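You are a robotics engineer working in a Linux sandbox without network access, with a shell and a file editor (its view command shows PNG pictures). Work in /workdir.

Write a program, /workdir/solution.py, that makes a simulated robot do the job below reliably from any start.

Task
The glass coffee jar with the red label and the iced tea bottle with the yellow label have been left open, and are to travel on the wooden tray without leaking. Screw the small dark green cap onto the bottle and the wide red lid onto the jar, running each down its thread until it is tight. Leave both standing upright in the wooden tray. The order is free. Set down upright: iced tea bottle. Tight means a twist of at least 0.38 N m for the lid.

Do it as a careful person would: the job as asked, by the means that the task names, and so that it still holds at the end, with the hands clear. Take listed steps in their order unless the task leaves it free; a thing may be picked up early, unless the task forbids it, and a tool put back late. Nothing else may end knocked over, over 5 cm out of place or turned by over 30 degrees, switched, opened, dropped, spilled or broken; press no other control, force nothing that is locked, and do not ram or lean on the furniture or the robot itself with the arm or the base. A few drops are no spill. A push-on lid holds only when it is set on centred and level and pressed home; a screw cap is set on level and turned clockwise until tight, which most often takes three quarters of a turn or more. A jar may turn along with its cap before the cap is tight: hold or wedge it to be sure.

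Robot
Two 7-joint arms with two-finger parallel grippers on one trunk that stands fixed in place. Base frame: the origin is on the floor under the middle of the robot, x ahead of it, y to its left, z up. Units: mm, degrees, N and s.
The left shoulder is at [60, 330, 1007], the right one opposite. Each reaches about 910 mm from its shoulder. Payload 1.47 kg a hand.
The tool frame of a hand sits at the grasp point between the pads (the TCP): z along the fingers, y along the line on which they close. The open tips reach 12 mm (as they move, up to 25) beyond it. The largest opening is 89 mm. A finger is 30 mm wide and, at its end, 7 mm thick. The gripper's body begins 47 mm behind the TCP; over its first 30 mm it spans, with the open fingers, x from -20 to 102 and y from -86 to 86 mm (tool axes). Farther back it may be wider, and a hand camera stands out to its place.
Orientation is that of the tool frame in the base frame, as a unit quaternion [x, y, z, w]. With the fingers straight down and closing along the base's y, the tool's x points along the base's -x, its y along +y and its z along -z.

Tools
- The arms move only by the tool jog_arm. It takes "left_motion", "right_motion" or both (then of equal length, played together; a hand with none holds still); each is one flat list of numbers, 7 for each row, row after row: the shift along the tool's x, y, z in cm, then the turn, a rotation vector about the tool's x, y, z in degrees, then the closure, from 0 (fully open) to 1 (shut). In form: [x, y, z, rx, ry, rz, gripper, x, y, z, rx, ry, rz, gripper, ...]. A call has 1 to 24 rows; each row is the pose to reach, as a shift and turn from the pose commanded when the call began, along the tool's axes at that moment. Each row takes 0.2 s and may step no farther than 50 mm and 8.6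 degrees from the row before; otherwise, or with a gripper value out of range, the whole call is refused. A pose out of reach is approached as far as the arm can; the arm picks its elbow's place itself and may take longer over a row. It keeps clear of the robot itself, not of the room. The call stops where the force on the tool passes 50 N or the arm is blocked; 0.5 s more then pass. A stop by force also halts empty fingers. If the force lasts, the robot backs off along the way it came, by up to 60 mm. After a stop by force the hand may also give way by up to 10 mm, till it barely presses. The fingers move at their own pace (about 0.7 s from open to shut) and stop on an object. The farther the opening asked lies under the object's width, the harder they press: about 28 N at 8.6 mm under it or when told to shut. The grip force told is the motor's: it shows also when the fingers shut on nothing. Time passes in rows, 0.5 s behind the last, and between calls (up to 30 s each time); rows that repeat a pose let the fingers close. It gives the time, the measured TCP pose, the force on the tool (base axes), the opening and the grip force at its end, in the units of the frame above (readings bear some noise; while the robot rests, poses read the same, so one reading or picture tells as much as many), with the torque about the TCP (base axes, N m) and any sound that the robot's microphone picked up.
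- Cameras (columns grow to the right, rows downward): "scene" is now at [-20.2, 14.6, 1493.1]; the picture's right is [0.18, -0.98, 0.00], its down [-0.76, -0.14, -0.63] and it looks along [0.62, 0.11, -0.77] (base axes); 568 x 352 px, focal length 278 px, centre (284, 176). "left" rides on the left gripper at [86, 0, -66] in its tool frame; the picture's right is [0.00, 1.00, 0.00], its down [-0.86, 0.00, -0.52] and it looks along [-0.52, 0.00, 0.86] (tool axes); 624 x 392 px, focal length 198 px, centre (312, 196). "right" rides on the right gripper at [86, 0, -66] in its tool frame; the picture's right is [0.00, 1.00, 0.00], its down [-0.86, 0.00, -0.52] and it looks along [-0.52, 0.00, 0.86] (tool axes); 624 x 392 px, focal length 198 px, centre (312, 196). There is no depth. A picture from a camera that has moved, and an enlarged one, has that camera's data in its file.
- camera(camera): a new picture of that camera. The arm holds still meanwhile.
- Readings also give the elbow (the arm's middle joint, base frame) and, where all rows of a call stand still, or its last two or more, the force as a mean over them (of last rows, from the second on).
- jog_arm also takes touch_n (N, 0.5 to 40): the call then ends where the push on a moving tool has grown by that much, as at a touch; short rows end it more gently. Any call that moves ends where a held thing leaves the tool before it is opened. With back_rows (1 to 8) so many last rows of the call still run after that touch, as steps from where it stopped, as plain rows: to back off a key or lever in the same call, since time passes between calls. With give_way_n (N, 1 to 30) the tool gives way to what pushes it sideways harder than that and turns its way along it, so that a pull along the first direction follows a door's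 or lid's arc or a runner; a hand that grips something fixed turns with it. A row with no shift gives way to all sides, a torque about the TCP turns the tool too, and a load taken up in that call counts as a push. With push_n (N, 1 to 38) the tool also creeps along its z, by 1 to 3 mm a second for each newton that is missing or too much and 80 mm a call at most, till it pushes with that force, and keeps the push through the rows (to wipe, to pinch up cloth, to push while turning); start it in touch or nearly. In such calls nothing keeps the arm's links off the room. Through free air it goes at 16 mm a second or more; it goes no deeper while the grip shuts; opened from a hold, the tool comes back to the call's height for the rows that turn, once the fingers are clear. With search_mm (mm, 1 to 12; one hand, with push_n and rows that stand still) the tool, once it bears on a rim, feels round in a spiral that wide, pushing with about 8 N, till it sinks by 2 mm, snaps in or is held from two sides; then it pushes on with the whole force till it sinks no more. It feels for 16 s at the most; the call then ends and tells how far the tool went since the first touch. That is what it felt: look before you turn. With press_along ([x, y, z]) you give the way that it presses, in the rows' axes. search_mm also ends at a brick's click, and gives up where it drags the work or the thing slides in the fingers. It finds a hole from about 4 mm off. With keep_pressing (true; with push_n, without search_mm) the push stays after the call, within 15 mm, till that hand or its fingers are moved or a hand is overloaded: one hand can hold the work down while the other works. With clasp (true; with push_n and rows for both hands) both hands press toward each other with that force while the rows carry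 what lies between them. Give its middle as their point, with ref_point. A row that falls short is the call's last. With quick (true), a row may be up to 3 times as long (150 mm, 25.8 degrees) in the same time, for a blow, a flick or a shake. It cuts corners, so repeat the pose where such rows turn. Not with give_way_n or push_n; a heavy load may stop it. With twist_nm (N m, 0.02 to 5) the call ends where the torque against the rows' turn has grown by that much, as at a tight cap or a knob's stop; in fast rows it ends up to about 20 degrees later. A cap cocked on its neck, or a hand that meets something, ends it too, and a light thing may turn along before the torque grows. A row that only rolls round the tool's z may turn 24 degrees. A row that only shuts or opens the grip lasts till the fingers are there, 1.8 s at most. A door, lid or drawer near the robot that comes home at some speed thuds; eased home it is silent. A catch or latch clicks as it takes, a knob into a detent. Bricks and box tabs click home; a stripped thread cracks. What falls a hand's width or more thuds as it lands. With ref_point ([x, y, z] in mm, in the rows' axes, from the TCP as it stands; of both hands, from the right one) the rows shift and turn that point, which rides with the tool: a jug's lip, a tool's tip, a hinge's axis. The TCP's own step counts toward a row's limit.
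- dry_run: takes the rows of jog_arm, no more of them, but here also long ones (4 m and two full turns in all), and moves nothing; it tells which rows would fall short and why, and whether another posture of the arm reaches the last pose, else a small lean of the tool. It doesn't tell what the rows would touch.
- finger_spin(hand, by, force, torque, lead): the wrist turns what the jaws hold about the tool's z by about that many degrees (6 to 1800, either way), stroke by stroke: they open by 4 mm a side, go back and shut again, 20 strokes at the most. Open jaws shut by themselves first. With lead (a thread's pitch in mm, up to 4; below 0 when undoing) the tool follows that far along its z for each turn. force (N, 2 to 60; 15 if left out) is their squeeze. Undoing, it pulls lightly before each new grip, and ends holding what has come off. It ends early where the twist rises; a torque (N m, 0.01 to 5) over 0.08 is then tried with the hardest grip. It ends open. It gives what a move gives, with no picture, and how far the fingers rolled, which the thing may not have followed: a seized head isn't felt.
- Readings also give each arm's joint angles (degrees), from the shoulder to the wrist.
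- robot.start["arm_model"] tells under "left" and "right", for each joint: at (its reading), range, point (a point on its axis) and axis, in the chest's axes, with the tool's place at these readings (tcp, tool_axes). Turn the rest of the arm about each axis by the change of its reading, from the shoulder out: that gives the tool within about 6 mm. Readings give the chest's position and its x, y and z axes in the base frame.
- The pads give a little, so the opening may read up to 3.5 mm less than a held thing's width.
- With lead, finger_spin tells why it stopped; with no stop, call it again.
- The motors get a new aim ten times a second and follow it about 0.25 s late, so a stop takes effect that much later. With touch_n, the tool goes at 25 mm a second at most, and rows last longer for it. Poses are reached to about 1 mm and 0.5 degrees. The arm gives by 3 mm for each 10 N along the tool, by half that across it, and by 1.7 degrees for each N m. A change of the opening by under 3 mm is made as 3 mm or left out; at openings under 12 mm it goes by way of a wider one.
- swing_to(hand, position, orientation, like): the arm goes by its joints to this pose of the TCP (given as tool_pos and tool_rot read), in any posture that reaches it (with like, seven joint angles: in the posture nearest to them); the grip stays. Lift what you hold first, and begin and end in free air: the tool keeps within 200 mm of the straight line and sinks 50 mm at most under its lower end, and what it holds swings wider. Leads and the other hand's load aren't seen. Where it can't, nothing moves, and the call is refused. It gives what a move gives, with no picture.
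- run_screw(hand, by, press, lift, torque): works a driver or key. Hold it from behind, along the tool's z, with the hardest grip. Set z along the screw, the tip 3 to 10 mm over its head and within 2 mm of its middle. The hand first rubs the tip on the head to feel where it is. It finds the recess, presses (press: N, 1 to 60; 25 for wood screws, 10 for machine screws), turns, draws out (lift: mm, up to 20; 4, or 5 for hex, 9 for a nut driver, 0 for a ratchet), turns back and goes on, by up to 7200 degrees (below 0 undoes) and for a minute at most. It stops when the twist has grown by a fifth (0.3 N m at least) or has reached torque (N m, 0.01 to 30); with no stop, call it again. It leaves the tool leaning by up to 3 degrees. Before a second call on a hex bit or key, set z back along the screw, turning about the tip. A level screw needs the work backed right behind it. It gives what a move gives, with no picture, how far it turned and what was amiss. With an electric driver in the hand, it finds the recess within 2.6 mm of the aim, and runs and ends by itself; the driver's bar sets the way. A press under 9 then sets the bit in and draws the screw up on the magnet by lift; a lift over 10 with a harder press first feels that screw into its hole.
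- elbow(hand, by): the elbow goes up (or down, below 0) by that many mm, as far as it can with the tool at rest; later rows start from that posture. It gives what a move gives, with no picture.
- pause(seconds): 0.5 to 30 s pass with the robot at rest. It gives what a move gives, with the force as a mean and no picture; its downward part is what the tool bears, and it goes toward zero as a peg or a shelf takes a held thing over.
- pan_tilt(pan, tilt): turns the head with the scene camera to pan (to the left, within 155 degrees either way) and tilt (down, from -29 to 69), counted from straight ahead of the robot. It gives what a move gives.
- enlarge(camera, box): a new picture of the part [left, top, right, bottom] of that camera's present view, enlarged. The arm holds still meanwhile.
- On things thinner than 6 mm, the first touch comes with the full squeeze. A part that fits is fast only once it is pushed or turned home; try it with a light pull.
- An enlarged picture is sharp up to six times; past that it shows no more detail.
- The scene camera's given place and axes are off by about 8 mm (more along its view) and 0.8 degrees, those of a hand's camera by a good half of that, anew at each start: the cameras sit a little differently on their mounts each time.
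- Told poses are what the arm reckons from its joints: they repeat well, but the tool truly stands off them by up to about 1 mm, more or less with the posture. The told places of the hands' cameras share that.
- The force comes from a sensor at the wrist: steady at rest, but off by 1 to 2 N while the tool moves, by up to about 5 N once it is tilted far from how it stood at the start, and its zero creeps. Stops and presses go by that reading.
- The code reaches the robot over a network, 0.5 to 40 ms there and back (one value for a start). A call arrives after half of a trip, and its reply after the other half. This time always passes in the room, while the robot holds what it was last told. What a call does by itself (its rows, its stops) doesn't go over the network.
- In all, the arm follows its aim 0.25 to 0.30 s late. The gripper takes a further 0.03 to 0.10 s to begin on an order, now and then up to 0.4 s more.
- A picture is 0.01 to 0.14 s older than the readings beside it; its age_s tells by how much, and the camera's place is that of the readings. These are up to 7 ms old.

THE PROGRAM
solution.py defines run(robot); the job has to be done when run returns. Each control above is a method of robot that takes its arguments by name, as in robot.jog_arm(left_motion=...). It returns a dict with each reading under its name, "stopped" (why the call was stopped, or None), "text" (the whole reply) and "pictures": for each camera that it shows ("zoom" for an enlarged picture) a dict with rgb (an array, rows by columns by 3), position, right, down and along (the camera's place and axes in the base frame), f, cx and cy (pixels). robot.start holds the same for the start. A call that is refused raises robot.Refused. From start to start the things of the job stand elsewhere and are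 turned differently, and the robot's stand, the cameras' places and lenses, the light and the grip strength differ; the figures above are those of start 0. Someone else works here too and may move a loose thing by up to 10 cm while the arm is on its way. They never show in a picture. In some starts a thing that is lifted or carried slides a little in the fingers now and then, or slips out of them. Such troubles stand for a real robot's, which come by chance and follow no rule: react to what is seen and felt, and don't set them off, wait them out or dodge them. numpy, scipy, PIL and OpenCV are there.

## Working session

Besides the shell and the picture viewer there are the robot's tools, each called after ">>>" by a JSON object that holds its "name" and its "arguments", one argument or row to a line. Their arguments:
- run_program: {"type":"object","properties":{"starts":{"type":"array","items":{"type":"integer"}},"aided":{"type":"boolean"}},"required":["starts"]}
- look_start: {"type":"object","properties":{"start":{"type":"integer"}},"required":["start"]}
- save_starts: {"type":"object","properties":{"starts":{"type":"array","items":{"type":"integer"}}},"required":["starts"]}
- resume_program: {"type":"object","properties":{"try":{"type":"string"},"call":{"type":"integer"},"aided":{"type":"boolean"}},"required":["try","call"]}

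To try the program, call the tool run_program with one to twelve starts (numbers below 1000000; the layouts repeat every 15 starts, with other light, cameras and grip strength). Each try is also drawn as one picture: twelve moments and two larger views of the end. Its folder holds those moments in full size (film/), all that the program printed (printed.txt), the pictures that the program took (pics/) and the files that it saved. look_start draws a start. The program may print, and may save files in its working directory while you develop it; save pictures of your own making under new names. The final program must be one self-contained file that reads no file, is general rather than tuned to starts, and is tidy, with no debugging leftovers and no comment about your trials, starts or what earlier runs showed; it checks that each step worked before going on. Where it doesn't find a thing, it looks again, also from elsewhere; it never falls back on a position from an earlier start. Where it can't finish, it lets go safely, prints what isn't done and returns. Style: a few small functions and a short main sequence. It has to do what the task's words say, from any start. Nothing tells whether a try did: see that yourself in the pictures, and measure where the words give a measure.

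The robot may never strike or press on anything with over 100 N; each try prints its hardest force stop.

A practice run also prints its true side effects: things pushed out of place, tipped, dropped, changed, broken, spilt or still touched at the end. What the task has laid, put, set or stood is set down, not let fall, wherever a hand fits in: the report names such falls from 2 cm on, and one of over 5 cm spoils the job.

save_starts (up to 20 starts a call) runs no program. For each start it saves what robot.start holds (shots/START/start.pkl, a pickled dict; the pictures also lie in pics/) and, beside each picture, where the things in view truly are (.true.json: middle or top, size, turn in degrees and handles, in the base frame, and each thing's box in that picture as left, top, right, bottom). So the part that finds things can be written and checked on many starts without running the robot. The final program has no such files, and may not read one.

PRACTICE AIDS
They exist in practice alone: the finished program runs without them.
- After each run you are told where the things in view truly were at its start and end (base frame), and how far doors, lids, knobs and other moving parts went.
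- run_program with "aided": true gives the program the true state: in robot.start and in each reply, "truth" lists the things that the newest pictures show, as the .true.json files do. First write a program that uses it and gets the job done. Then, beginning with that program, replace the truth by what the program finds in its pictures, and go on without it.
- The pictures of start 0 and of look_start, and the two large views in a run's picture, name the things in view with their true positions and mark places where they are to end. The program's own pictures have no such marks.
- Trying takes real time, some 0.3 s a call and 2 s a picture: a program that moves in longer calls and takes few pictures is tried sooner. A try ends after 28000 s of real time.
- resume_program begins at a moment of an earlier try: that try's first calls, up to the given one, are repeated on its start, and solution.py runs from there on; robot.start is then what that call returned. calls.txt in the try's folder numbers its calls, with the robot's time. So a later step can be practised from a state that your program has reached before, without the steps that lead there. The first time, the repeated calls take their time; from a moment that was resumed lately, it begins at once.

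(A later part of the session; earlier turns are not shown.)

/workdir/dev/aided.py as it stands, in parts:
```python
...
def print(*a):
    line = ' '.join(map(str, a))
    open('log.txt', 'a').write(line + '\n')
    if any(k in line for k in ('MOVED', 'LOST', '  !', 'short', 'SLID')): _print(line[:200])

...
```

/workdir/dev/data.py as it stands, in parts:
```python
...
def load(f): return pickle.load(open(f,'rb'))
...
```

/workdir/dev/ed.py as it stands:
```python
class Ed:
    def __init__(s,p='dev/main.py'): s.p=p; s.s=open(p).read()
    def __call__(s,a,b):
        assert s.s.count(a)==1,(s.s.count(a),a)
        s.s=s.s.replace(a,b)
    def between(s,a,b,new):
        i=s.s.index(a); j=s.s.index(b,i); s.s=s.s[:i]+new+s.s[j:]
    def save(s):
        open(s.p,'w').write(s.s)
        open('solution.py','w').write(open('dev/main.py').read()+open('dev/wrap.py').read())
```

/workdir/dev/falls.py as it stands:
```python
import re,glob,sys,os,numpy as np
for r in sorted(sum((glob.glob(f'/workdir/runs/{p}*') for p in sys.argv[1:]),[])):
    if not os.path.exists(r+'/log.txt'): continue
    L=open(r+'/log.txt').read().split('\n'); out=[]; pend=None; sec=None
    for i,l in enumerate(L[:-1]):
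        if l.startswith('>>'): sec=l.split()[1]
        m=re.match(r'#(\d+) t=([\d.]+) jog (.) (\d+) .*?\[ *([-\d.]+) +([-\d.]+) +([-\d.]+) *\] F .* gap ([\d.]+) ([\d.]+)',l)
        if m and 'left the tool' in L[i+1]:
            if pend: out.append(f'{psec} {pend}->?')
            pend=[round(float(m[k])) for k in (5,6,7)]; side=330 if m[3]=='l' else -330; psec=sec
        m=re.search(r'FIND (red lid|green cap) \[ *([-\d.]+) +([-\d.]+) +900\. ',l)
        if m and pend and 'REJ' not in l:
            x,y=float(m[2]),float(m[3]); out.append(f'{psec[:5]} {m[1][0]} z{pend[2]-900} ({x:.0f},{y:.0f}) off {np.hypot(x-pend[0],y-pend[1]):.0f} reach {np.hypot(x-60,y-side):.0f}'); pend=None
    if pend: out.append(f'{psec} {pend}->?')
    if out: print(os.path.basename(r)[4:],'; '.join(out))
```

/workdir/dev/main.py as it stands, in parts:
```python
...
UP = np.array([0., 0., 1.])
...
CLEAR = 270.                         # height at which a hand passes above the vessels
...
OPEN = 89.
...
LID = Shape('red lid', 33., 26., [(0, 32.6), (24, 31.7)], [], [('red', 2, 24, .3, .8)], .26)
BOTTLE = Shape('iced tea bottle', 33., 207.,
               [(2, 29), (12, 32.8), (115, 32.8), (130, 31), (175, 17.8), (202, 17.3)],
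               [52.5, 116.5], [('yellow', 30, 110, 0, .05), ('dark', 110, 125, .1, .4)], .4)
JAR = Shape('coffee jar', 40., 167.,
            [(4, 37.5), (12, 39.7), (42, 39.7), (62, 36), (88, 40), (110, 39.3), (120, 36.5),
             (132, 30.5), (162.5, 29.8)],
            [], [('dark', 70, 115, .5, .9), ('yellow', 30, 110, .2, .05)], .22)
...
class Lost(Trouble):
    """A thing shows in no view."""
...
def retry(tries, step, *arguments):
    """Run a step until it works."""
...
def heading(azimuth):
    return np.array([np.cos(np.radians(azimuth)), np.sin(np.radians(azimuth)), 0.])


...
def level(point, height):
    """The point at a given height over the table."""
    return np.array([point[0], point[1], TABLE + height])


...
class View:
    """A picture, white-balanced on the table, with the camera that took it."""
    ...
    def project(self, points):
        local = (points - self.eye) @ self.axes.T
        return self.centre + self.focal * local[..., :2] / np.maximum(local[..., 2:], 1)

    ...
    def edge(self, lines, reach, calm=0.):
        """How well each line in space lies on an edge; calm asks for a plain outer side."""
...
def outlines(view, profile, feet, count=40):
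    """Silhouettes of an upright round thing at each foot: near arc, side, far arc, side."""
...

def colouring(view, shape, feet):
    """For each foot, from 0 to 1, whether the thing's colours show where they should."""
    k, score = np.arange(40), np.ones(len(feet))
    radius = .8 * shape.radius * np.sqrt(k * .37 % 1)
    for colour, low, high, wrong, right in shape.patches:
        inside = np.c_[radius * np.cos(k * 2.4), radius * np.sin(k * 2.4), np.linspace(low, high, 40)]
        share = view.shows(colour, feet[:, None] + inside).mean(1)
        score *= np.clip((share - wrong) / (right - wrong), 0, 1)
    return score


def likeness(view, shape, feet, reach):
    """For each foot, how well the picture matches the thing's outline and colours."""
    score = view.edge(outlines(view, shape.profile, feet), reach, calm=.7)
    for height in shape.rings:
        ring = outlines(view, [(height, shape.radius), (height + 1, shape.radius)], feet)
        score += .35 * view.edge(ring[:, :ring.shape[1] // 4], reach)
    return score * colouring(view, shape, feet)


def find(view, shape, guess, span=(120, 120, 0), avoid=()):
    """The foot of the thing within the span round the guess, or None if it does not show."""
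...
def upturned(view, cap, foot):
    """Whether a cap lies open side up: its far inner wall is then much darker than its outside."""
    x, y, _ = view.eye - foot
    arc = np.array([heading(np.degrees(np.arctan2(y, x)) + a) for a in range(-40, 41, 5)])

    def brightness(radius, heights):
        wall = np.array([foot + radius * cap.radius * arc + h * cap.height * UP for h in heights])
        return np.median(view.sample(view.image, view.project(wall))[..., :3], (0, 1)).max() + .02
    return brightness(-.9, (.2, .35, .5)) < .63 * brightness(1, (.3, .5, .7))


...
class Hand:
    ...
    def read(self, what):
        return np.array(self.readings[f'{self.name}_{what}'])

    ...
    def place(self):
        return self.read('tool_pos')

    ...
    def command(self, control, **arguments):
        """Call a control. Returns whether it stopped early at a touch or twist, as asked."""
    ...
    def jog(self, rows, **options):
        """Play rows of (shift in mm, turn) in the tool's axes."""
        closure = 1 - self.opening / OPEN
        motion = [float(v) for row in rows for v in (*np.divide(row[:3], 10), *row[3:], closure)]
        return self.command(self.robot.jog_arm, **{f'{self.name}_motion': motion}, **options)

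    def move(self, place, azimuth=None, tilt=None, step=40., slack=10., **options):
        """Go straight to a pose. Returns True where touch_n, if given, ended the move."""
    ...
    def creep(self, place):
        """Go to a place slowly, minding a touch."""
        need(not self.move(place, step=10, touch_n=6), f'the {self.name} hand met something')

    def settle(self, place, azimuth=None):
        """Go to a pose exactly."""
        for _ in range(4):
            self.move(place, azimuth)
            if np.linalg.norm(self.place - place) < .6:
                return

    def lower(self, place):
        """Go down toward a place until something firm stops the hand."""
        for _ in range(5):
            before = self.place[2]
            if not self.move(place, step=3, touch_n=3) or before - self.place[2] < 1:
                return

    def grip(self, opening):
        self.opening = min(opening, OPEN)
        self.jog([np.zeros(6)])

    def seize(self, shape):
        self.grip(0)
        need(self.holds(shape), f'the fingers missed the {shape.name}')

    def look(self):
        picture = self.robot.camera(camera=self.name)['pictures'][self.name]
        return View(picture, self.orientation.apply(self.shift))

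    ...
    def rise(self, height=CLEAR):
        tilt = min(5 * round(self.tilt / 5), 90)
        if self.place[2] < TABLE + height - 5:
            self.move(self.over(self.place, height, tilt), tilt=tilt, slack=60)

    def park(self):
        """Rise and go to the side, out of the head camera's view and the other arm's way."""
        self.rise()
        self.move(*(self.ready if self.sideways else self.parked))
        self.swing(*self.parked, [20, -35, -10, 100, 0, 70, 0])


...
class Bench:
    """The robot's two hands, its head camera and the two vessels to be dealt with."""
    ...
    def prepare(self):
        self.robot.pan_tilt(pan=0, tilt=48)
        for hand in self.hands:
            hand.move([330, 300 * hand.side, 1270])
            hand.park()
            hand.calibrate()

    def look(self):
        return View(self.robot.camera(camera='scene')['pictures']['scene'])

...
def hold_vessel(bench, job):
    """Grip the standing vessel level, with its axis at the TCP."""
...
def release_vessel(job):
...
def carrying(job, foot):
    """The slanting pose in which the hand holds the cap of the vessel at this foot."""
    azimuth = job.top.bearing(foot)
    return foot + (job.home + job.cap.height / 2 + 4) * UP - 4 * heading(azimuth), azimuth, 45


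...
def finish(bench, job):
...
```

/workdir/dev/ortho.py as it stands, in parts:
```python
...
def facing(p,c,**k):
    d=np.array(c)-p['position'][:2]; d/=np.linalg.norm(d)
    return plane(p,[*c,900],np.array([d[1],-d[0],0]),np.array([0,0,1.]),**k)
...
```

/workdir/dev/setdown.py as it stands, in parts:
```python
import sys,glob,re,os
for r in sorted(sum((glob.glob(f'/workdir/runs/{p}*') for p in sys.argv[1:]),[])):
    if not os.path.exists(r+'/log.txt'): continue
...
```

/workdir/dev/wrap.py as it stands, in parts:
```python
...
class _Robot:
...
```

```bash
cd /workdir && python3 dev/falls.py 017 018 022 024 025 2>&1 | cut -c1-200 | head -40; for s in 101 121; do grep -A70 '!! take_vessel' runs/022_start$s/log.txt | grep -E 'FIND red' | sed -n 3,4p; done; cat runs/025_start148/calls.txt | sed -n 268,278p | cut -c1-200; grep -i -E 'thud|sound|heard' runs/025_start148/log.txt runs/022_start1{01,02,21}/log.txt | cut -c1-220 | head
```

```text
start114 pick_ r z300 (387,454) off 63 reach 350
start127 pick_ r z285 (430,314) off 20 reach 371; put_b r z217 (430,313) off 3 reach 371; bring r z284 (396,298) off 46 reach 337; put_b r z112 (399,301) off 2 reach 340; put_b r z258 (398,329) off 27
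start129 pick_ r z288 (461,128) off 171 reach 449; pick_ r z290 (441,250) off 68 reach 389; bring r z277 (405,104) off 38 reach 413; bring r z275 (457,63) off 22 reach 478; bring r z291 (428,303) off 
start101 pick_ r z271 (471,318) off 16 reach 411; pick_ r z270 (353,520) off 174 reach 349; put_b r z50 (454,526) off 36 reach 440; put_b r z48 (442,517) off 20 reach 425; take_vessel [381, 36, 1145]-
start102 take_vessel [521, 194, 1147]->?
start114 pick_ r z271 (466,302) off 23 reach 407; bring r z270 (433,272) off 106 reach 378
start121 take_vessel [497, 81, 1143]->?
start127 pick_ g z269 (378,-364) off 108 reach 320; turn_ g z54 (448,-335) off 39 reach 388; bring g z270 (471,-307) off 118 reach 412; turn_ g z61 (403,-340) off 36 reach 343
start129 pick_ g z271 (470,-330) off 71 reach 410
start137 pick_ g z269 (502,-356) off 50 reach 443; bring r z271 (474,226) off 43 reach 427; turn_ r z62 (424,352) off 38 reach 365
start135 put_b r z50 (444,274) off 28 reach 388; put_b r z51 (426,269) off 33 reach 371
start141 bring r z269 (606,72) off 99 reach 604
start148 bring_over [566, 133, 1136]->?
   FIND red lid [ 382.2   32.5 1041. ] q=0.56  shift [-0.4  0.   0. ]
   FIND red lid [ 661.6   81.9 1050. ] q=0.40  shift [-0.1 -1.1  0. ]
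   FIND red lid [ 499.9   78.8 1041. ] q=0.51  shift [-0.3 -0.7  0. ]
   FIND red lid [ 695.6  -24.9 1050. ] q=0.37  shift [ 1.1 -1.   0. ]
268 398.6 s camera
269 400.0 s jog_arm
270 400.0 s camera
271 403.7 s jog_arm
272 405.4 s jog_arm
273 406.1 s jog_arm
274 407.6 s jog_arm
275 408.9 s jog_arm
276 409.9 s jog_arm
277 412.1 s jog_arm
278 412.9 s swing_to
```

```bash
cd /workdir && grep -E '>>|!!|FIND iced' runs/025_start147/log.txt | cut -c1-130 | sed -n '3,40p'; echo; grep -n -A14 '>> seat_cap' runs/025_start143/log.txt | cut -c1-200 | sed -n '16,34p'; grep -B6 '>> seat_cap' runs/025_start143/log.txt | grep FIND
```

```text
>> hold_vessel
   FIND iced tea bottle [398.6 -41.8 900. ] q=0.76  
   FIND iced tea bottle [305.2 -15.5 900. ] q=0.58  shift [-93.5  26.3   0. ]
!! hold_vessel Trouble('the iced tea bottle is not where it was')
>> hold_vessel
   FIND iced tea bottle [398.6 -41.2 900. ] q=0.76  
   FIND iced tea bottle [304.3 -12.6 900. ] q=0.55  shift [-94.3  28.6   0. ]
!! hold_vessel Trouble('the iced tea bottle is not where it was')
>> hold_vessel
   FIND iced tea bottle [397.9 -41.2 900. ] q=0.76  
   FIND iced tea bottle [304.8 -13.1 900. ] q=0.55  shift [-93.1  28.1   0. ]
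!! hold_vessel Trouble('the iced tea bottle is not where it was')
>> clear_up
>> put_back
>> pick_cap
   FIND iced tea bottle [398.6 -41.2 900. ] q=0.75  
>> hold_vessel
   FIND iced tea bottle [397.9 -41.2 900. ] q=0.76  
   FIND iced tea bottle [305.3 -14.6 900. ] q=0.58  shift [-92.6  26.6   0. ]
!! hold_vessel Trouble('the iced tea bottle is not where it was')
>> hold_vessel
   FIND iced tea bottle [398.6 -41.2 900. ] q=0.75  
   FIND iced tea bottle [305.1  -9.3 900. ] q=0.57  shift [-93.5  31.9   0. ]
!! hold_vessel Trouble('the iced tea bottle is not where it was')
>> hold_vessel
   FIND iced tea bottle [398.6 -41.2 900. ] q=0.76  
   FIND iced tea bottle [304.3  -8.2 900. ] q=0.56  shift [-94.3  33.    0. ]
!! hold_vessel Trouble('the iced tea bottle is not where it was')
>> clear_up
>> put_back
>> pick_cap
   FIND iced tea bottle [397.9 -41.2 900. ] q=0.75  
>> hold_vessel
   FIND iced tea bottle [398.6 -41.2 900. ] q=0.78  
   FIND iced tea bottle [305.1 -13.1 900. ] q=0.58  shift [-93.5  28.1   0. ]
!! hold_vessel Trouble('the iced tea bottle is not where it was')
>> hold_vessel
   FIND iced tea bottle [398.6 -41.2 900. ] q=0.76  

--
239:>> seat_cap
240-#187 t=264.2 jog l 12 {'touch_n': 3} [ 443.4  150.2 1085.7] F [0.5 0.1 0.9] T 0.0 gap 64.8 27.9  q [-10, -13, 31, 109, 7, 82, 76] STOP
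241-#188 t=265.2 jog l 9 {'touch_n': 3} [ 443.4  150.2 1085.7] F [ 0.3 -0.2  0.7] T 0.0 gap 64.8 27.6  q [-10, -13, 31, 109, 7, 82, 76] STOP
242-#189 t=272.0 jog l 2 {'push_n': 8, 'search_mm': 5} [ 440.8  150.5 1060.9] F [ 1.  -0.5  0.6] T 0.01 gap 64.5 26.7  q [-9, -13, 31, 113, 7, 78, 76] STOP
243-!! seat_cap Trouble('the red lid does not seat')
244->> clear_up
245-#190 t=273.2 jog l 13 {'touch_n': 4} [ 440.5  150.5 1061.2] F [-0.2 -0.5  0.2] T 0.0 gap 64.5 26.5  q [-9, -13, 31, 113, 7, 78, 76] STOP
246-#191 t=274.1 jog l 1  [ 440.5  150.5 1061.2] F [-0.1 -0.4  0.2] T 0.0 gap 88.3 0.0  q [-9, -13, 31, 113, 7, 78, 76] 
247-#192 t=274.8 jog l 1  [ 440.5  150.5 1061.2] F [-0.2 -0.4  0.4] T 0.0 gap 88.3 0.0  q [-9, -13, 31, 113, 7, 78, 76] 
248-#193 t=276.1 jog l 4  [ 440.7  151.1 1189.4] F [ 0.1 -0.5 -0.1] T 0.0 gap 88.3 0.1  q [-9, -8, 30, 87, 4, 100, 78] 
249-#194 t=279.0 jog l 12  [ 400.2  379.6 1250.7] F [-0.3 -0.7  0.3] T 0.03 gap 88.3 0.0  q [3, -41, -10, 115, 2, 77, -17] 
250-#195 t=279.8 swi l 0 {'hand': 'left'} [ 400.1  379.9 1249.6] F [ 0.  -0.9  0. ] T 0.05 gap 88.3 0.0  q [2, -41, -10, 115, 2, 77, -17] 
251-#196 t=280.7 jog r 1  [441.6 150.1 998.5] F [-0.6  0.8 -0.8] T -0.15 gap 88.3 0.0  q [31, 18, 38, 127, -127, 74, 142] 
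252-#197 t=282.4 jog r 6  [343.5 120.2 998.7] F [-0.5  0.8 -0.7] T -0.16 gap 88.3 0.0  q [36, 7, 45, 139, -114, 79, 145] 
253-#198 t=283.9 jog r 5  [ 343.6  119.4 1170.2] F [ 0.1  1.2 -0.4] T -0.19 gap 88.3 0.1  q [34, -17, 38, 131, -99, 54, 124] 
--
287:>> seat_cap
288-#224 t=330.2 jog l 2 {'touch_n': 3} [ 439.5  150.9 1065.2] F [-0.4 -0.5  1.1] T -0.01 gap 64.8 27.4  q [-9, -14, 30, 113, 7, 79, 76] STOP
   FIND green cap [ 527.9  -82.1 1136.9] q=0.48  shift [-0.5 -0.1 -6.9]
   FIND red lid [ 440.8  150.  1147.5] q=0.56  shift [-1.1 -0.2 -0.9]
   FIND red lid [ 438.6  151.  1042.2] q=0.46  shift [-4.4  0.7 -9.4]
```

```bash
cd /workdir && cat > dev/show_hold.py <<'E'
import sys,pickle,numpy as np,cv2,glob
sys.path.insert(0,'/workdir/dev')
from main import *
f=sorted(glob.glob('runs/025_start147/d*hold_vessel.pkl'))
ims=[]
for p in (f[0],f[-7]):
    d=pickle.load(open(p,'rb')); v=View(d['pic']); im=d['pic']['rgb'].copy()
    sh=BOTTLE._replace(patches=[],least=.15)
    for foot,c in (((408,-42,900),(0,255,0)),((305,-15,900),(255,0,0))):
        foot=np.array([foot],float); px=v.project(outlines(v,BOTTLE.profile,foot))[0]
        cv2.polylines(im,[px.round().astype(np.int32)],True,c,1)
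        print(p[-22:],foot,likeness(v,sh,foot,1),colouring(v,BOTTLE,foot))
    print(find(v,sh,np.array([398.6,-41,900]),(45,45,0)))
    ims.append(im)
cv2.imwrite('v.png',np.hstack(ims)[...,::-1])
E
python3 dev/show_hold.py; grep -h -A8 '>> hold_vessel' runs/025_start147/log.txt | head -14 | cut -c1-150
```

```text
7/d010_hold_vessel.pkl [[408. -42. 900.]] [0.37189622] [1.]
7/d010_hold_vessel.pkl [[305. -15. 900.]] [0.16650927] [0.]
[405.18434796 -45.08827576 900.        ]
7/d072_hold_vessel.pkl [[408. -42. 900.]] [0.34205823] [1.]
7/d072_hold_vessel.pkl [[305. -15. 900.]] [0.14262568] [0.]
[404.71801317 -45.55009393 900.        ]
>> hold_vessel
#30 picture d008 scene survey
   FIND iced tea bottle [398.6 -41.8 900. ] q=0.76  
#31 picture d009 scene obstacles
   FIND coffee jar [515.1 193.8 900. ] q=0.37  
#32 t=47.1 jog l 1  [ 399.8  379.7 1249.6] F [-0.1 -0.2 -0.4] T 0.01 gap 88.8 0.0  q [3, -42, -10, 116, 2, 76, -16] 
#33 t=51.0 swi l 0 {'hand': 'left'} [ 479.9  100.2 1250.1] F [0.  0.1 0.2] T 0.03 gap 88.8 0.2  q [38, -35, -10, 134, -134, 14, 130] 
#34 t=53.5 jog l 6  [ 302.4  -20.  1171. ] F [-0.2 -0.2 -0.2] T 0.04 gap 88.8 0.0  q [38, -42, 29, 142, -55, 42, 87] 
#35 picture d010 left hold_vessel
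--
>> hold_vessel
#36 t=55.6 jog l 1  [ 301.1  -20.2 1169.9] F [ 0.  -0.2 -0.1] T 0.04 gap 88.8 0.1  q [39, -42, 29, 142, -55, 42, 87] 
#37 t=57.4 jog l 6  [ 480.3  100.9 1249.7] F [-0.3  0.2  0.4] T 0.04 gap 88.8 0.1  q [34, -35, -7, 134, -134, 13, 131] 
#38 t=61.2 swi l 0 {'hand': 'left'} [ 400.1  380.4 1250.4] F [0.2 0.4 0. ] T -0.04 gap 88.8 0.2  q [3, -41, -10, 115, 2, 77, -16] 
```

View /workdir/v.png

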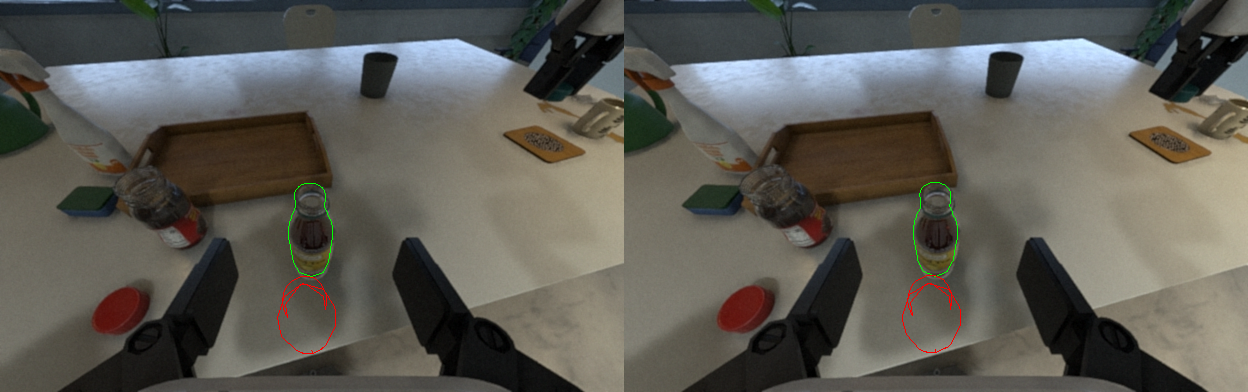

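```bash
cd /workdir && python3 - <<'E'
import sys; sys.path.insert(0,'dev')
from ed import Ed
e=Ed()
e('''def colouring(view, shape, feet):''','''def facing(view, feet, half_angle):
    """For each foot, the level unit vectors of an arc round it that faces the camera."""
    x, y, _ = (view.eye - feet).T[..., None]
    angle = np.arctan2(y, x) + np.radians(np.linspace(-half_angle, half_angle, 33))
    return np.stack([np.cos(angle), np.sin(angle), 0 * angle], -1)


def colouring(view, shape, feet):''')
e('''        ring = outlines(view, [(height, shape.radius), (height + 1, shape.radius)], feet)
        score += .35 * view.edge(ring[:, :ring.shape[1] // 4], reach)
''','''        ring = feet[:, None] + height * UP + shape.radius * facing(view, feet, 80)
        score += .35 * view.edge(ring, reach)
''')
e('''    x, y, _ = view.eye - foot
    arc = np.array([heading(np.degrees(np.arctan2(y, x)) + a) for a in range(-40, 41, 5)])
''','''    arc = facing(view, foot, 40)
''')
e.save()
E
cat > dev/cmp_bottle.py <<'E'
import sys,pickle,numpy as np,glob,re,importlib.util
def load(p,n):
    s=importlib.util.spec_from_file_location(n,p); m=importlib.util.module_from_spec(s); sys.modules[n]=m; s.loader.exec_module(m); return m
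A=load('/workdir/dev/main_v4.py','A'); B=load('/workdir/dev/main.py','B')
np.set_printoptions(precision=1,suppress=True)
D=[]
for r in sorted(sum((glob.glob(f'/workdir/runs/{p}*') for p in sys.argv[1:]),[])):
    L=open(r+'/log.txt').read().split('\n'); n=0
    for i,l in enumerate(L[:-1]):
        m=re.search(r'picture (d\d+) \w+ hold_vessel',l); f=re.search(r'FIND iced tea bottle \[(.*?)\].*shift \[(.*)\]',L[i+1])
        if m and f and n<4:
            n+=1
            g=np.array(f[1].split(),float)-np.array(f[2].split(),float)
            pic=pickle.load(open(f'{r}/{m[1]}_hold_vessel.pkl','rb'))['pic']; out=[]
            for M in A,B:
                v=M.View(pic); sh=M.BOTTLE._replace(patches=[],least=-1); p=M.find(v,sh,g); out.append((p,M.likeness(v,sh,p[None],1)[0]))
            d=np.linalg.norm(out[0][0]-out[1][0]); D.append((d,out[0][1],out[1][1]))
            if d>1.5: print(r[-12:],m[1],out[0][0]-g,out[1][0]-g,'%.2f %.2f'%(out[0][1],out[1][1]))
D=np.array(D); print(len(D),'median diff %.2f'%np.median(D[:,0]),'min q %.2f %.2f'%tuple(D[:,1:].min(0)))
E
python3 dev/cmp_bottle.py 025 017
for r in 025_start148 022_start102 022_start101 022_start121; do echo $r $(grep -A400 '>> tighten' runs/$r/log.txt | awk '/>> tighten/{t=1} />> clear_up/&&t{print p; t=0} /^#/{p=$1" "$2}' | tr '\n' ' '); done
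```

```text
017_start113 d010 [-2.2  2.3  0. ] [106.5   7.6   0. ] 0.59 0.59
017_start118 d009 [10.6 -4.9  0. ] [ 0.8 -4.5  0. ] 0.53 0.54
025_start147 d010 [-96.   24.6   0. ] [ 6.3 -3.   0. ] 0.58 0.51
025_start147 d013 [-96.9  29.5   0. ] [ 6.  -4.7  0. ] 0.56 0.50
67 median diff 0.00 min q 0.40 0.40
025_start148 #118 t=174.8 #251 t=376.1
022_start102 #99 t=154.5 #221 t=343.2
022_start101 #108 t=155.1 #420 t=620.8
022_start121 #105 t=157.4 #228 t=344.6
```

```bash
cd /workdir && cat > dev/x_body.py <<'E'

# DEV: resumed after the jar is tight; the holder lifts it by the body and sets it down again, several times
def run(robot):
    robot = _Robot(robot)
    bench = Bench(robot); job = bench.jobs[1]; top, hand = job.top, job.holder
    for h in top, hand:
        h.opening = 0; h.azimuth = 0; h.command(robot.pause, seconds=.5)
    hand.sideways = True
    top.grip(OPEN); top.rise(CLEAR + 20); top.park()
    home = hand.place
    for i in range(6):
        try:
            for name, p, kw in (('up', home + 60 * UP, {}), ('out', home + 60 * UP - 90 * heading(90), {}), ('back', home + 60 * UP, {})):
                hand.move(p, step=25)
                print(i, name, 'gap', hand.read('finger_gap'), 'Fz', hand.read('contact_force')[2], end='; ')
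            hand.lower(home - 5 * UP); print('down at %+.1f' % (hand.place[2] - home[2]), 'gap', hand.read('finger_gap'))
            if hand.place[2] - home[2] > 3: break
            hand.grip(OPEN); hand.settle(home); hand.grip(0)
        except Trouble as t:
            print(i, name, t, hand.place, hand.read('finger_gap')); break
    hand.jog([np.zeros(6)] * 3); print('end gap', hand.read('finger_gap'), hand.read('contact_force'))
    hand.look(); bench.look()
E
cat dev/main.py dev/wrap.py dev/x_body.py > solution.py
```

```text
(no output)
```

```bash
cd /workdir && cat > dev/cmp_col.py <<'E'
import sys,pickle,numpy as np,glob,re
sys.path.insert(0,'/workdir/dev')
from main import *
np.set_printoptions(precision=2,suppress=True)
R={}
for r in sorted(sum((glob.glob(f'/workdir/runs/{p}*') for p in sys.argv[1:]),[])):
    L=open(r+'/log.txt').read().split('\n'); k=0
    for i,l in enumerate(L[:-1]):
        if l.startswith('>> hold_vessel'): k=0
        m=re.search(r'picture (d\d+) \w+ hold_vessel',l); f=re.search(r'FIND (iced tea bottle|coffee jar) \[(.*?)\].*shift \[(.*)\]',L[i+1])
        if m and f:
            k+=1; foot=np.array(f[2].split(),float); sh=np.array(f[3].split(),float)
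            if np.linalg.norm(sh)>45: continue
            S=BOTTLE if f[1][0]=='i' else JAR
            v=View(pickle.load(open(f'{r}/{m[1]}_hold_vessel.pkl','rb'))['pic'])
            R.setdefault((S.name,k),[]).append((colouring(v,S,foot[None])[0],r[-12:]))
for k,v in sorted(R.items()):
    v.sort(); print(k,len(v),[(round(a,2),b) for a,b in v[:5]])
E
python3 dev/cmp_col.py 016 017 018 022 025
```

```text
('coffee jar', 1) 116 [(np.float64(0.39), '025_start147'), (np.float64(0.64), '025_start139'), (np.float64(0.7), '018_start124'), (np.float64(0.71), '018_start130'), (np.float64(0.71), '022_start101')]
('coffee jar', 2) 116 [(np.float64(0.37), '018_start121'), (np.float64(0.37), '018_start121'), (np.float64(0.76), '025_start142'), (np.float64(0.8), '025_start144'), (np.float64(0.8), '016_start110')]
('coffee jar', 3) 105 [(np.float64(0.55), '018_start121'), (np.float64(0.55), '018_start121'), (np.float64(0.57), '018_start121'), (np.float64(0.58), '018_start121'), (np.float64(0.59), '018_start121')]
('iced tea bottle', 1) 55 [(np.float64(0.0), '016_start108'), (np.float64(0.0), '017_start112'), (np.float64(0.0), '018_start123'), (np.float64(0.0), '018_start132'), (np.float64(0.0), '025_start144')]
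('iced tea bottle', 2) 55 [(np.float64(0.46), '022_start137'), (np.float64(0.52), '025_start144'), (np.float64(0.55), '016_start107'), (np.float64(0.99), '016_start100'), (np.float64(1.0), '016_start101')]
('iced tea bottle', 3) 55 [(np.float64(0.54), '017_start120'), (np.float64(1.0), '016_start100'), (np.float64(1.0), '016_start101'), (np.float64(1.0), '016_start103'), (np.float64(1.0), '016_start106')]
```

>>> {"name": "resume_program", "arguments": {
  "try": "025_start148",
  "call": 251
}}

```text
start 148: the program ran to its end; ended at 474 s after 68 calls; force stops 0; side effects: coffee jar is still touched; picture: runs/026_start148/film.png
truly, at the start (base frame, mm): iced tea bottle middle [459.0, -60.0, 1001.0], turned -84.0 degrees; coffee jar middle [571.0, 132.0, 981.0], turned -119.0 degrees; tray top [823.0, 50.0, 909.0], turned -90.0 degrees; lid middle [440.0, -170.0, 907.0], turned -90.0 degrees; lid middle [503.0, 270.0, 913.0], turned -90.0 degrees
truly, at the end (base frame, mm): iced tea bottle middle [760.0, -75.0, 1010.0], turned -100.0 degrees; coffee jar middle [570.0, 132.0, 982.0], turned -125.0 degrees; tray top [823.0, 50.0, 909.0], turned -90.0 degrees; lid middle [570.0, 132.0, 1054.0], turned 68.0 degrees; wooden tray middle [823.0, 50.0, 931.0], turned -90.0 degrees; sponge middle [650.0, 410.0, 916.0]; lid middle [760.0, -75.0, 1108.0], turned 114.0 degrees; spray bottle middle [883.0, 410.0, 1035.0], turned -110.0 degrees
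truly, parts that move: spray bottle trigger turns from 0 (shut) to 20 (open) degrees: -0 at the start, -0 to -0 on the way, -0 at the end
0 up gap 78.9 Fz -5.1; 0 out gap 78.9 Fz -5.8; 0 back gap 78.9 Fz -5.7; down at +2.2 gap 78.4
1 up gap 78.4 Fz -6.1; 1 out gap 78.4 Fz -5.8; 1 back gap 78.4 Fz -6.0; down at -0.3 gap 78.4
2 up gap 78.4 Fz -6.1; 2 out gap 78.4 Fz -5.8; 2 back gap 78.4 Fz -5.9; down at -0.4 gap 78.4
3 up gap 78.4 Fz -6.5; 3 out gap 78.4 Fz -6.1; 3 back gap 78.4 Fz -5.9; down at -0.6 gap 78.4
4 up gap 78.4 Fz -6.4; 4 out gap 78.4 Fz -5.8; 4 back gap 78.4 Fz -5.9; down at +0.3 gap 78.4
5 up gap 78.4 Fz -5.7; 5 out gap 78.4 Fz -5.9; 5 back gap 78.4 Fz -6.0; down at -0.1 gap 78.4
end gap 78.4 [-0.5 -0.3 -0.7]
```

>>> {"name": "resume_program", "arguments": {
  "try": "022_start102",
  "call": 221
}}

```text
start 102: the program ran to its end; ended at 380 s after 14 calls; force stops 0; side effects: iced tea/cap on the floor; coffee jar is still touched; iced tea/cap was dropped, not set down; picture: runs/027_start102/film.png
truly, at the start (base frame, mm): iced tea bottle middle [408.0, -42.0, 1001.0], turned -116.0 degrees; coffee jar middle [525.0, 193.0, 981.0], turned -3.0 degrees; tray top [743.0, 92.0, 909.0], turned -92.0 degrees; lid middle [440.0, -170.0, 907.0], turned -90.0 degrees; lid middle [397.0, 270.0, 913.0], turned -90.0 degrees
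truly, at the end (base frame, mm): iced tea bottle middle [414.0, -47.0, 1001.0], turned -122.0 degrees; coffee jar middle [525.0, 197.0, 984.0], turned -3.0 degrees; tray top [743.0, 92.0, 909.0], turned -92.0 degrees; lid middle [516.0, 195.0, 1056.0], turned 47.0 degrees; wooden tray middle [743.0, 92.0, 931.0], turned -92.0 degrees; sponge middle [650.0, 410.0, 916.0]; spray bottle middle [777.0, 410.0, 1035.0], turned -110.0 degrees; spray bottle trigger middle [789.0, 445.0, 1125.0], turned to -0.0 degrees (shut 0.0, open 20.0)
truly, parts that move: spray bottle trigger turns from 0 (shut) to 20 (open) degrees: -0 at the start, -0 to -0 on the way, -0 at the end
0 up gap 76.8 Fz -5.7; 0 out gap 76.8 Fz -5.6; 0 back gap 76.8 Fz -5.4; down at +5.4 gap 76.8
end gap 76.8 [ 1.1  0.  -4.4]
```

>>> {"name": "resume_program", "arguments": {
  "try": "022_start121",
  "call": 228
}}

```text
start 121: the program ran to its end; ended at 437 s after 63 calls; force stops 0; side effects: coffee jar is still touched; picture: runs/028_start121/film.png
truly, at the start (base frame, mm): iced tea bottle middle [520.0, -113.0, 1001.0], turned -158.0 degrees; coffee jar middle [502.0, 78.0, 981.0], turned -115.0 degrees; tray top [827.0, -73.0, 909.0], turned 6.0 degrees; lid middle [440.0, -220.0, 907.0], turned -90.0 degrees
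truly, at the end (base frame, mm): iced tea bottle middle [710.0, -147.0, 1010.0], turned -169.0 degrees; coffee jar middle [501.0, 78.0, 982.0], turned -118.0 degrees; tray top [827.0, -73.0, 909.0], turned 6.0 degrees; lid middle [501.0, 78.0, 1054.0], turned 105.0 degrees; lid middle [710.0, -147.0, 1108.0], turned 8.0 degrees; sponge middle [650.0, 360.0, 916.0]; wooden tray middle [827.0, -73.0, 931.0], turned 6.0 degrees
0 up gap 79.2 Fz -4.7; 0 out gap 79.2 Fz -4.2; 0 back gap 79.2 Fz -4.8; down at +0.3 gap 79.2
1 up gap 79.2 Fz -4.6; 1 out gap 79.2 Fz -4.5; 1 back gap 79.2 Fz -4.4; down at +0.4 gap 79.2
2 up gap 79.2 Fz -4.1; 2 out gap 79.2 Fz -4.2; 2 back gap 79.2 Fz -4.6; down at +0.3 gap 79.2
3 up gap 79.2 Fz -4.7; 3 out gap 79.2 Fz -4.5; 3 back gap 79.2 Fz -4.8; down at +0.0 gap 79.2
4 up gap 79.2 Fz -4.6; 4 out gap 79.2 Fz -4.2; 4 back gap 79.2 Fz -4.5; down at +0.2 gap 79.2
5 up gap 79.2 Fz -5.1; 5 out gap 79.2 Fz -4.6; 5 back gap 79.2 Fz -4.3; down at +0.1 gap 79.2
end gap 79.2 [-0.6 -1.5  0.7]
```

```bash
cd /workdir && cat > dev/x_lid.py <<'E'

# DEV: resumed after the jar is tight; the top hand lifts it by the lid and sets it down again, several times
def run(robot):
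    robot = _Robot(robot)
    bench = Bench(robot); job = bench.jobs[1]; hand, holder = job.top, job.holder
    for h in hand, holder:
        h.opening = 0; h.azimuth = 0; h.command(robot.pause, seconds=.5)
    holder.sideways = True; foot = level(holder.place, 0)
    job.way_out = level(foot, CLEAR) - 100 * heading(holder.azimuth)
    if MODE == 'vertical':
        release_vessel(job)
    else:
        hand.grip(OPEN); hand.rise(CLEAR + 20); hand.park(); release_vessel(job)
        p, a, t = carrying(job, foot)
        hand.move(p + 100 * UP - 50 * heading(a), a, t); hand.move(p + 50 * UP - 50 * heading(a), a, t); hand.creep(p - DEEPER * UP); hand.seize(LID)
    home = hand.place
    for i in range(4):
        try:
            for name, p in (('up', home + 60 * UP), ('out', home + 60 * UP + 90 * heading(90)), ('back', home + 60 * UP)):
                hand.move(p, step=25)
                print(i, name, 'gap', hand.read('finger_gap'), 'Fz', hand.read('contact_force')[2], end='; ')
            hand.lower(home - 5 * UP); print('down at %+.1f' % (hand.place[2] - home[2]), 'gap', hand.read('finger_gap'))
            if hand.place[2] - home[2] > 3: break
            hand.grip(OPEN); hand.settle(home); hand.grip(0)
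        except Trouble as t:
            print(i, name, t, hand.place, hand.read('finger_gap')); break
    hand.jog([np.zeros(6)] * 3); print('end gap', hand.read('finger_gap'), hand.read('contact_force'))
    hand.look(); bench.look()
E
(cat dev/main.py dev/wrap.py dev/x_lid.py; echo "MODE, DEEPER = 'slant', 0") > solution.py
```

```text
(no output)
```

>>> {"name": "resume_program", "arguments": {
  "try": "025_start148",
  "call": 251
}}

```text
start 148: the program ran to its end; ended at 400 s after 19 calls; force stops 0; side effects: none; picture: runs/029_start148/film.png
truly, at the start (base frame, mm): iced tea bottle middle [459.0, -60.0, 1001.0], turned -84.0 degrees; coffee jar middle [571.0, 132.0, 981.0], turned -119.0 degrees; tray top [823.0, 50.0, 909.0], turned -90.0 degrees; lid middle [440.0, -170.0, 907.0], turned -90.0 degrees; lid middle [503.0, 270.0, 913.0], turned -90.0 degrees
truly, at the end (base frame, mm): iced tea bottle middle [760.0, -75.0, 1010.0], turned -100.0 degrees; coffee jar middle [571.0, 134.0, 982.0], turned -118.0 degrees; tray top [823.0, 50.0, 909.0], turned -90.0 degrees; lid middle [571.0, 134.0, 1054.0], turned 75.0 degrees; lid middle [760.0, -75.0, 1108.0], turned 114.0 degrees; wooden tray middle [823.0, 50.0, 931.0], turned -90.0 degrees; sponge middle [650.0, 410.0, 916.0]; spray bottle middle [883.0, 410.0, 1035.0], turned -110.0 degrees
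0 up left arm: stopped in row 3 (left hand): the held thing left the tool; the commanded pose is now the measured one [ 567.   133.8 1117.9] 0.0
end gap 0.0 [0.  0.7 0.5]
```

```bash
cd /workdir && (cat dev/main.py dev/wrap.py dev/x_lid.py; echo "MODE, DEEPER = 'vertical', 0") > solution.py
```

```text
(no output)
```

>>> {"name": "resume_program", "arguments": {
  "try": "025_start148",
  "call": 251
}}

```text
start 148: the program ran to its end; ended at 401 s after 20 calls; force stops 0; side effects: none; picture: runs/030_start148/film.png
truly, at the start (base frame, mm): iced tea bottle middle [459.0, -60.0, 1001.0], turned -84.0 degrees; coffee jar middle [571.0, 132.0, 981.0], turned -119.0 degrees; tray top [823.0, 50.0, 909.0], turned -90.0 degrees; lid middle [440.0, -170.0, 907.0], turned -90.0 degrees; lid middle [503.0, 270.0, 913.0], turned -90.0 degrees
truly, at the end (base frame, mm): iced tea bottle middle [760.0, -75.0, 1010.0], turned -100.0 degrees; coffee jar middle [567.0, 132.0, 981.0], turned -121.0 degrees; tray top [823.0, 50.0, 909.0], turned -90.0 degrees; lid middle [567.0, 132.0, 1054.0], turned 72.0 degrees; lid middle [760.0, -75.0, 1108.0], turned 114.0 degrees; wooden tray middle [823.0, 50.0, 931.0], turned -90.0 degrees; sponge middle [650.0, 410.0, 916.0]; spray bottle middle [883.0, 410.0, 1035.0], turned -110.0 degrees
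0 up gap 65.6 Fz -4.7; 0 out gap 65.6 Fz -5.3; 0 back gap 65.6 Fz -4.9; down at +0.2 gap 65.6
1 up left arm: stopped in row 3 (left hand): the held thing left the tool; the commanded pose is now the measured one [ 570.8  132.  1121.5] 0.0
end gap 0.0 [-0.2  0.1  0.4]
```

```bash
cd /workdir && cat > dev/x_body2.py <<'E'

# DEV: close the jar, then lift it by the body several times
def run(robot):
    robot = _Robot(robot)
    bench = Bench(robot); bench.prepare(); job = bench.jobs[1]; hand = job.holder
    def lifts(bench, job, foot, tray):
        out = []
        retry(3, hold_vessel, bench, job); home = hand.place
        for i in range(12):
            try:
                for name, p in (('up', home + 76 * UP), ('out', home + 76 * UP - 80 * heading(hand.azimuth)), ('back', home + 76 * UP)):
                    hand.move(p, step=25)
                hand.move(home + 25 * UP)
                hand.lower(home - 5 * UP); out.append('%+.1f' % (hand.place[2] - home[2]))
                hand.grip(OPEN); hand.settle(home); hand.seize(JAR)
            except Trouble as t:
                out.append(f'{name} {t} {hand.place} gap {hand.read("finger_gap")}'); hand.look(); break
        raise Lost(' '.join(out))
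    globals()['carry'] = lifts
    finish(bench, job)
E
cat dev/main.py dev/wrap.py dev/x_body2.py > solution.py
```

```text
(no output)
```

>>> {"name": "run_program", "arguments": {
  "starts": [101,102,121,137,146,148]
}}

```text
start 101: the program ran to its end; ended at 760 s after 471 calls; force stops 0; side effects: none; picture: runs/031_start101/film.png
truly, at the start (base frame, mm): iced tea bottle middle [414.0, -124.0, 1001.0], turned 57.0 degrees; coffee jar middle [384.0, 34.0, 981.0], turned -19.0 degrees; tray top [736.0, -43.0, 909.0], turned -83.0 degrees; lid middle [454.0, 170.0, 913.0], turned -90.0 degrees; lid middle [390.0, -270.0, 907.0], turned -90.0 degrees; sponge middle [600.0, 310.0, 916.0]
truly, at the end (base frame, mm): iced tea bottle middle [414.0, -124.0, 1001.0], turned 57.0 degrees; coffee jar middle [383.0, 28.0, 981.0], turned -24.0 degrees; tray top [736.0, -43.0, 909.0], turned -83.0 degrees; lid middle [390.0, -270.0, 907.0], turned -90.0 degrees; sponge middle [600.0, 310.0, 916.0]; lid middle [383.0, 28.0, 1054.0], turned -89.0 degrees
truly, parts that move: spray bottle trigger turns from 0 (shut) to 20 (open) degrees: -0 at the start, -0 to -0 on the way, -0 at the end
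the red lid sits badly in the fingers; trying again
coffee jar: the red lid sits badly in the fingers
left arm: stopped in row 4 (left hand): the held thing left the tool; the commanded pose is now the measured one; trying again
coffee jar: the red lid is not on the coffee jar
coffee jar: the red lid lay upside down
left arm: stopped in row 6 (left hand): the held thing left the tool; the commanded pose is now the measured one; trying again
coffee jar: the red lid is not on the coffee jar
coffee jar: the red lid lay upside down
+2.6 +0.0 +0.0 +0.0 -0.9 up right arm: stopped in row 4 (right hand): the held thing left the tool; the commanded pose is now the measured one [ 380.8   38.3 1075.6] gap 64.8

start 102: the program ran to its end; ended at 273 s after 177 calls; force stops 0; side effects: none; picture: runs/031_start102/film.png
truly, at the start (base frame, mm): iced tea bottle middle [408.0, -42.0, 1001.0], turned -116.0 degrees; coffee jar middle [525.0, 193.0, 981.0], turned -3.0 degrees; tray top [743.0, 92.0, 909.0], turned -92.0 degrees; lid middle [440.0, -170.0, 907.0], turned -90.0 degrees; lid middle [397.0, 270.0, 913.0], turned -90.0 degrees
truly, at the end (base frame, mm): iced tea bottle middle [408.0, -42.0, 1001.0], turned -116.0 degrees; coffee jar middle [536.0, 195.0, 981.0], turned -1.0 degrees; tray top [743.0, 92.0, 909.0], turned -92.0 degrees; lid middle [536.0, 195.0, 1054.0], turned 46.0 degrees; lid middle [440.0, -170.0, 907.0], turned -90.0 degrees; spray bottle trigger middle [789.0, 445.0, 1125.0], turned to -0.0 degrees (shut 0.0, open 20.0); sponge middle [650.0, 410.0, 916.0]
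truly, parts that move: spray bottle trigger turns from 0 (shut) to 20 (open) degrees: -0 at the start, -0 to -0 on the way, -0 at the end
+0.0 +7.3 +0.1 +7.1 up right arm: stopped in row 4 (right hand): the held thing left the tool; the commanded pose is now the measured one [ 524.4  192.5 1074.5] gap 65.1

start 121: the program ran to its end; ended at 320 s after 223 calls; force stops 0; side effects: none; picture: runs/031_start121/film.png
truly, at the start (base frame, mm): iced tea bottle middle [520.0, -113.0, 1001.0], turned -158.0 degrees; coffee jar middle [502.0, 78.0, 981.0], turned -115.0 degrees; tray top [827.0, -73.0, 909.0], turned 6.0 degrees; lid middle [440.0, -220.0, 907.0], turned -90.0 degrees
truly, at the end (base frame, mm): iced tea bottle middle [520.0, -113.0, 1001.0], turned -158.0 degrees; coffee jar middle [505.0, 80.0, 981.0], turned -125.0 degrees; tray top [827.0, -73.0, 909.0], turned 6.0 degrees; lid middle [505.0, 80.0, 1054.0], turned 108.0 degrees; lid middle [440.0, -220.0, 907.0], turned -90.0 degrees; sponge middle [650.0, 360.0, 916.0]
truly, parts that move: spray bottle trigger turns from 0 (shut) to 20 (open) degrees: -0 at the start, -0 to -0 on the way, -0 at the end
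+2.7 +1.0 +0.2 +0.0 -0.1 +2.7 +0.7 up right arm: stopped in row 4 (right hand): the held thing left the tool; the commanded pose is now the measured one [ 500.8   79.5 1071.9] gap 64.4

start 137: the program ran to its end; ended at 372 s after 246 calls; force stops 0; side effects: none; picture: runs/031_start137/film.png
truly, at the start (base frame, mm): iced tea bottle middle [407.0, -137.0, 1001.0], turned -142.0 degrees; coffee jar middle [393.0, 90.0, 981.0], turned 41.0 degrees; tray top [754.0, -10.0, 909.0], turned 112.0 degrees; lid middle [440.0, -220.0, 907.0], turned -90.0 degrees; lid middle [408.0, 220.0, 913.0], turned -90.0 degrees
truly, at the end (base frame, mm): iced tea bottle middle [407.0, -137.0, 1001.0], turned -142.0 degrees; coffee jar middle [392.0, 83.0, 981.0], turned 37.0 degrees; tray top [754.0, -10.0, 909.0], turned 112.0 degrees; lid middle [392.0, 83.0, 1054.0], turned 15.0 degrees; lid middle [440.0, -220.0, 907.0], turned -90.0 degrees; sponge middle [650.0, 360.0, 916.0]; spray bottle trigger middle [800.0, 395.0, 1125.0], turned to -0.0 degrees (shut 0.0, open 20.0)
truly, parts that move: spray bottle trigger turns from 0 (shut) to 20 (open) degrees: -0 at the start, -0 to -0 on the way, -0 at the end
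the coffee jar is not where it was; trying again
the coffee jar is not where it was; trying again
coffee jar: the coffee jar is not where it was
the coffee jar is not where it was; trying again
the coffee jar is not where it was; trying again
coffee jar: the coffee jar is not where it was
+0.1 +0.2 +0.5 -0.6 up right arm: stopped in row 4 (right hand): the held thing left the tool; the commanded pose is now the measured one [ 388.7   90.7 1070.2] gap 65.2

start 146: the program ran to its end; ended at 366 s after 253 calls; force stops 0; side effects: none; picture: runs/031_start146/film.png
truly, at the start (base frame, mm): iced tea bottle middle [414.0, -124.0, 1001.0], turned 57.0 degrees; coffee jar middle [384.0, 34.0, 981.0], turned -19.0 degrees; tray top [736.0, -43.0, 909.0], turned -83.0 degrees; lid middle [454.0, 170.0, 913.0], turned -90.0 degrees; lid middle [390.0, -270.0, 907.0], turned -90.0 degrees
truly, at the end (base frame, mm): iced tea bottle middle [414.0, -124.0, 1001.0], turned 57.0 degrees; coffee jar middle [383.0, 36.0, 981.0], turned -33.0 degrees; tray top [736.0, -43.0, 909.0], turned -83.0 degrees; lid middle [390.0, -270.0, 907.0], turned -90.0 degrees; lid middle [383.0, 36.0, 1054.0], turned -15.0 degrees; sponge middle [600.0, 310.0, 916.0]
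truly, parts that move: spray bottle trigger turns from 0 (shut) to 20 (open) degrees: -0 at the start, -0 to -0 on the way, -0 at the end
coffee jar: left arm: stopped in row 6 (left hand): the held thing left the tool; the commanded pose is now the measured one
+0.0 +0.1 +0.2 +2.0 +2.7 +0.5 -0.4 -0.3 +0.5 up right arm: stopped in row 4 (right hand): the held thing left the tool; the commanded pose is now the measured one [ 385.3   31.5 1074.8] gap 64.5

start 148: the program ran to its end; ended at 324 s after 214 calls; force stops 0; side effects: none; picture: runs/031_start148/film.png
truly, at the start (base frame, mm): iced tea bottle middle [459.0, -60.0, 1001.0], turned -84.0 degrees; coffee jar middle [571.0, 132.0, 981.0], turned -119.0 degrees; tray top [823.0, 50.0, 909.0], turned -90.0 degrees; lid middle [440.0, -170.0, 907.0], turned -90.0 degrees; lid middle [503.0, 270.0, 913.0], turned -90.0 degrees
truly, at the end (base frame, mm): iced tea bottle middle [459.0, -60.0, 1001.0], turned -84.0 degrees; coffee jar middle [494.0, 126.0, 981.0], turned -128.0 degrees; tray top [823.0, 50.0, 909.0], turned -90.0 degrees; lid middle [494.0, 126.0, 1054.0], turned 65.0 degrees; lid middle [440.0, -170.0, 907.0], turned -90.0 degrees; sponge middle [650.0, 410.0, 916.0]
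truly, parts that move: spray bottle trigger turns from 0 (shut) to 20 (open) degrees: -0 at the start, -0 to -0 on the way, -0 at the end
+0.0 +6.0 -0.1 -0.1 +6.4 out right arm: stopped in row 4 (right hand): the held thing left the tool; the commanded pose is now the measured one [ 486.5  124.6 1074.7] gap 65.3
```

```bash
cd /workdir && grep -E '>> hold|!! hold|FIND coffee|hold_vessel$' runs/031_start137/log.txt | cut -c1-120 | sed -n '10,60p' | grep -v '>>' | head -34; for s in 101 102 121 146 148; do grep -A1 'right hold_vessel' runs/031_start$s/log.txt | grep FIND | tail -3 | cut -c20-100 | tr '\n' '|'; echo; done
```

```text
#119 picture d018 right hold_vessel
   FIND coffee jar [275.3  64.  900. ] q=0.41  shift [-123.6  -27.1    0. ]
!! hold_vessel Trouble('the coffee jar is not where it was')
#128 picture d021 right hold_vessel
   FIND coffee jar [275.1  64.2 900. ] q=0.42  shift [-123.2  -26.9    0. ]
!! hold_vessel Trouble('the coffee jar is not where it was')
#137 picture d024 right hold_vessel
   FIND coffee jar [275.7  63.4 900. ] q=0.44  shift [-123.2  -27.6    0. ]
!! hold_vessel Trouble('the coffee jar is not where it was')
#151 picture d029 right hold_vessel
   FIND coffee jar [274.8  65.9 900. ] q=0.44  shift [-124.1  -25.2    0. ]
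!! hold_vessel Trouble('the coffee jar is not where it was')
#160 picture d032 right hold_vessel
   FIND coffee jar [275.1  65.5 900. ] q=0.41  shift [-123.2  -25.7    0. ]
!! hold_vessel Trouble('the coffee jar is not where it was')
#169 picture d035 right hold_vessel
   FIND coffee jar [275.1  63.9 900. ] q=0.42  shift [-123.2  -27.1    0. ]
!! hold_vessel Trouble('the coffee jar is not where it was')
#183 picture d040 right hold_vessel
   FIND coffee jar [387.1  90.1 900. ] q=0.34  shift [-11.8  -1.    0. ]
#186 picture d041 right hold_vessel
   FIND coffee jar [389.7  90.4 900. ] q=0.48  shift [2.5 0.3 0. ]
#188 picture d042 right hold_vessel
   FIND coffee jar [389.6  90.3 900. ] q=0.42  shift [-0.1 -0.1  0. ]
[378.4  37.3 900. ] q=0.33  shift [-3.1 -8.6  0. ]|[382.1  37.9 900. ] q=0.41  shift [3.7 0.6 0. ]|[380.7  37.7 900. ] q=0.27  shift [-1.4 -0.1  0. ]|
[526.8 190.7 900. ] q=0.33  shift [26.9 17.6  0. ]|[526.1 190.8 900. ] q=0.48  shift [-0.7  0.1  0. ]|[525.4 191.1 900. ] q=0.37  shift [-0.7  0.3  0. ]|
[501.7  79.7 900. ] q=0.33  shift [-3.2 -2.8  0. ]|[502.5  79.2 900. ] q=0.38  shift [ 0.8 -0.5  0. ]|[501.4  79.2 900. ] q=0.40  shift [-1.1  0.1  0. ]|
[385.5  31.2 900. ] q=0.40  shift [10.5  8.2  0. ]|[387.3  31.4 900. ] q=0.45  shift [1.8 0.1 0. ]|[385.3  31.1 900. ] q=0.43  shift [-2.  -0.3  0. ]|
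[565.8 133.3 900. ] q=0.33  shift [-3.2 16.8  0. ]|[570.4 133.8 900. ] q=0.46  shift [4.6 0.5 0. ]|[567.1 133.1 900. ] q=0.35  shift [-3.3 -0.7  0. ]|
```

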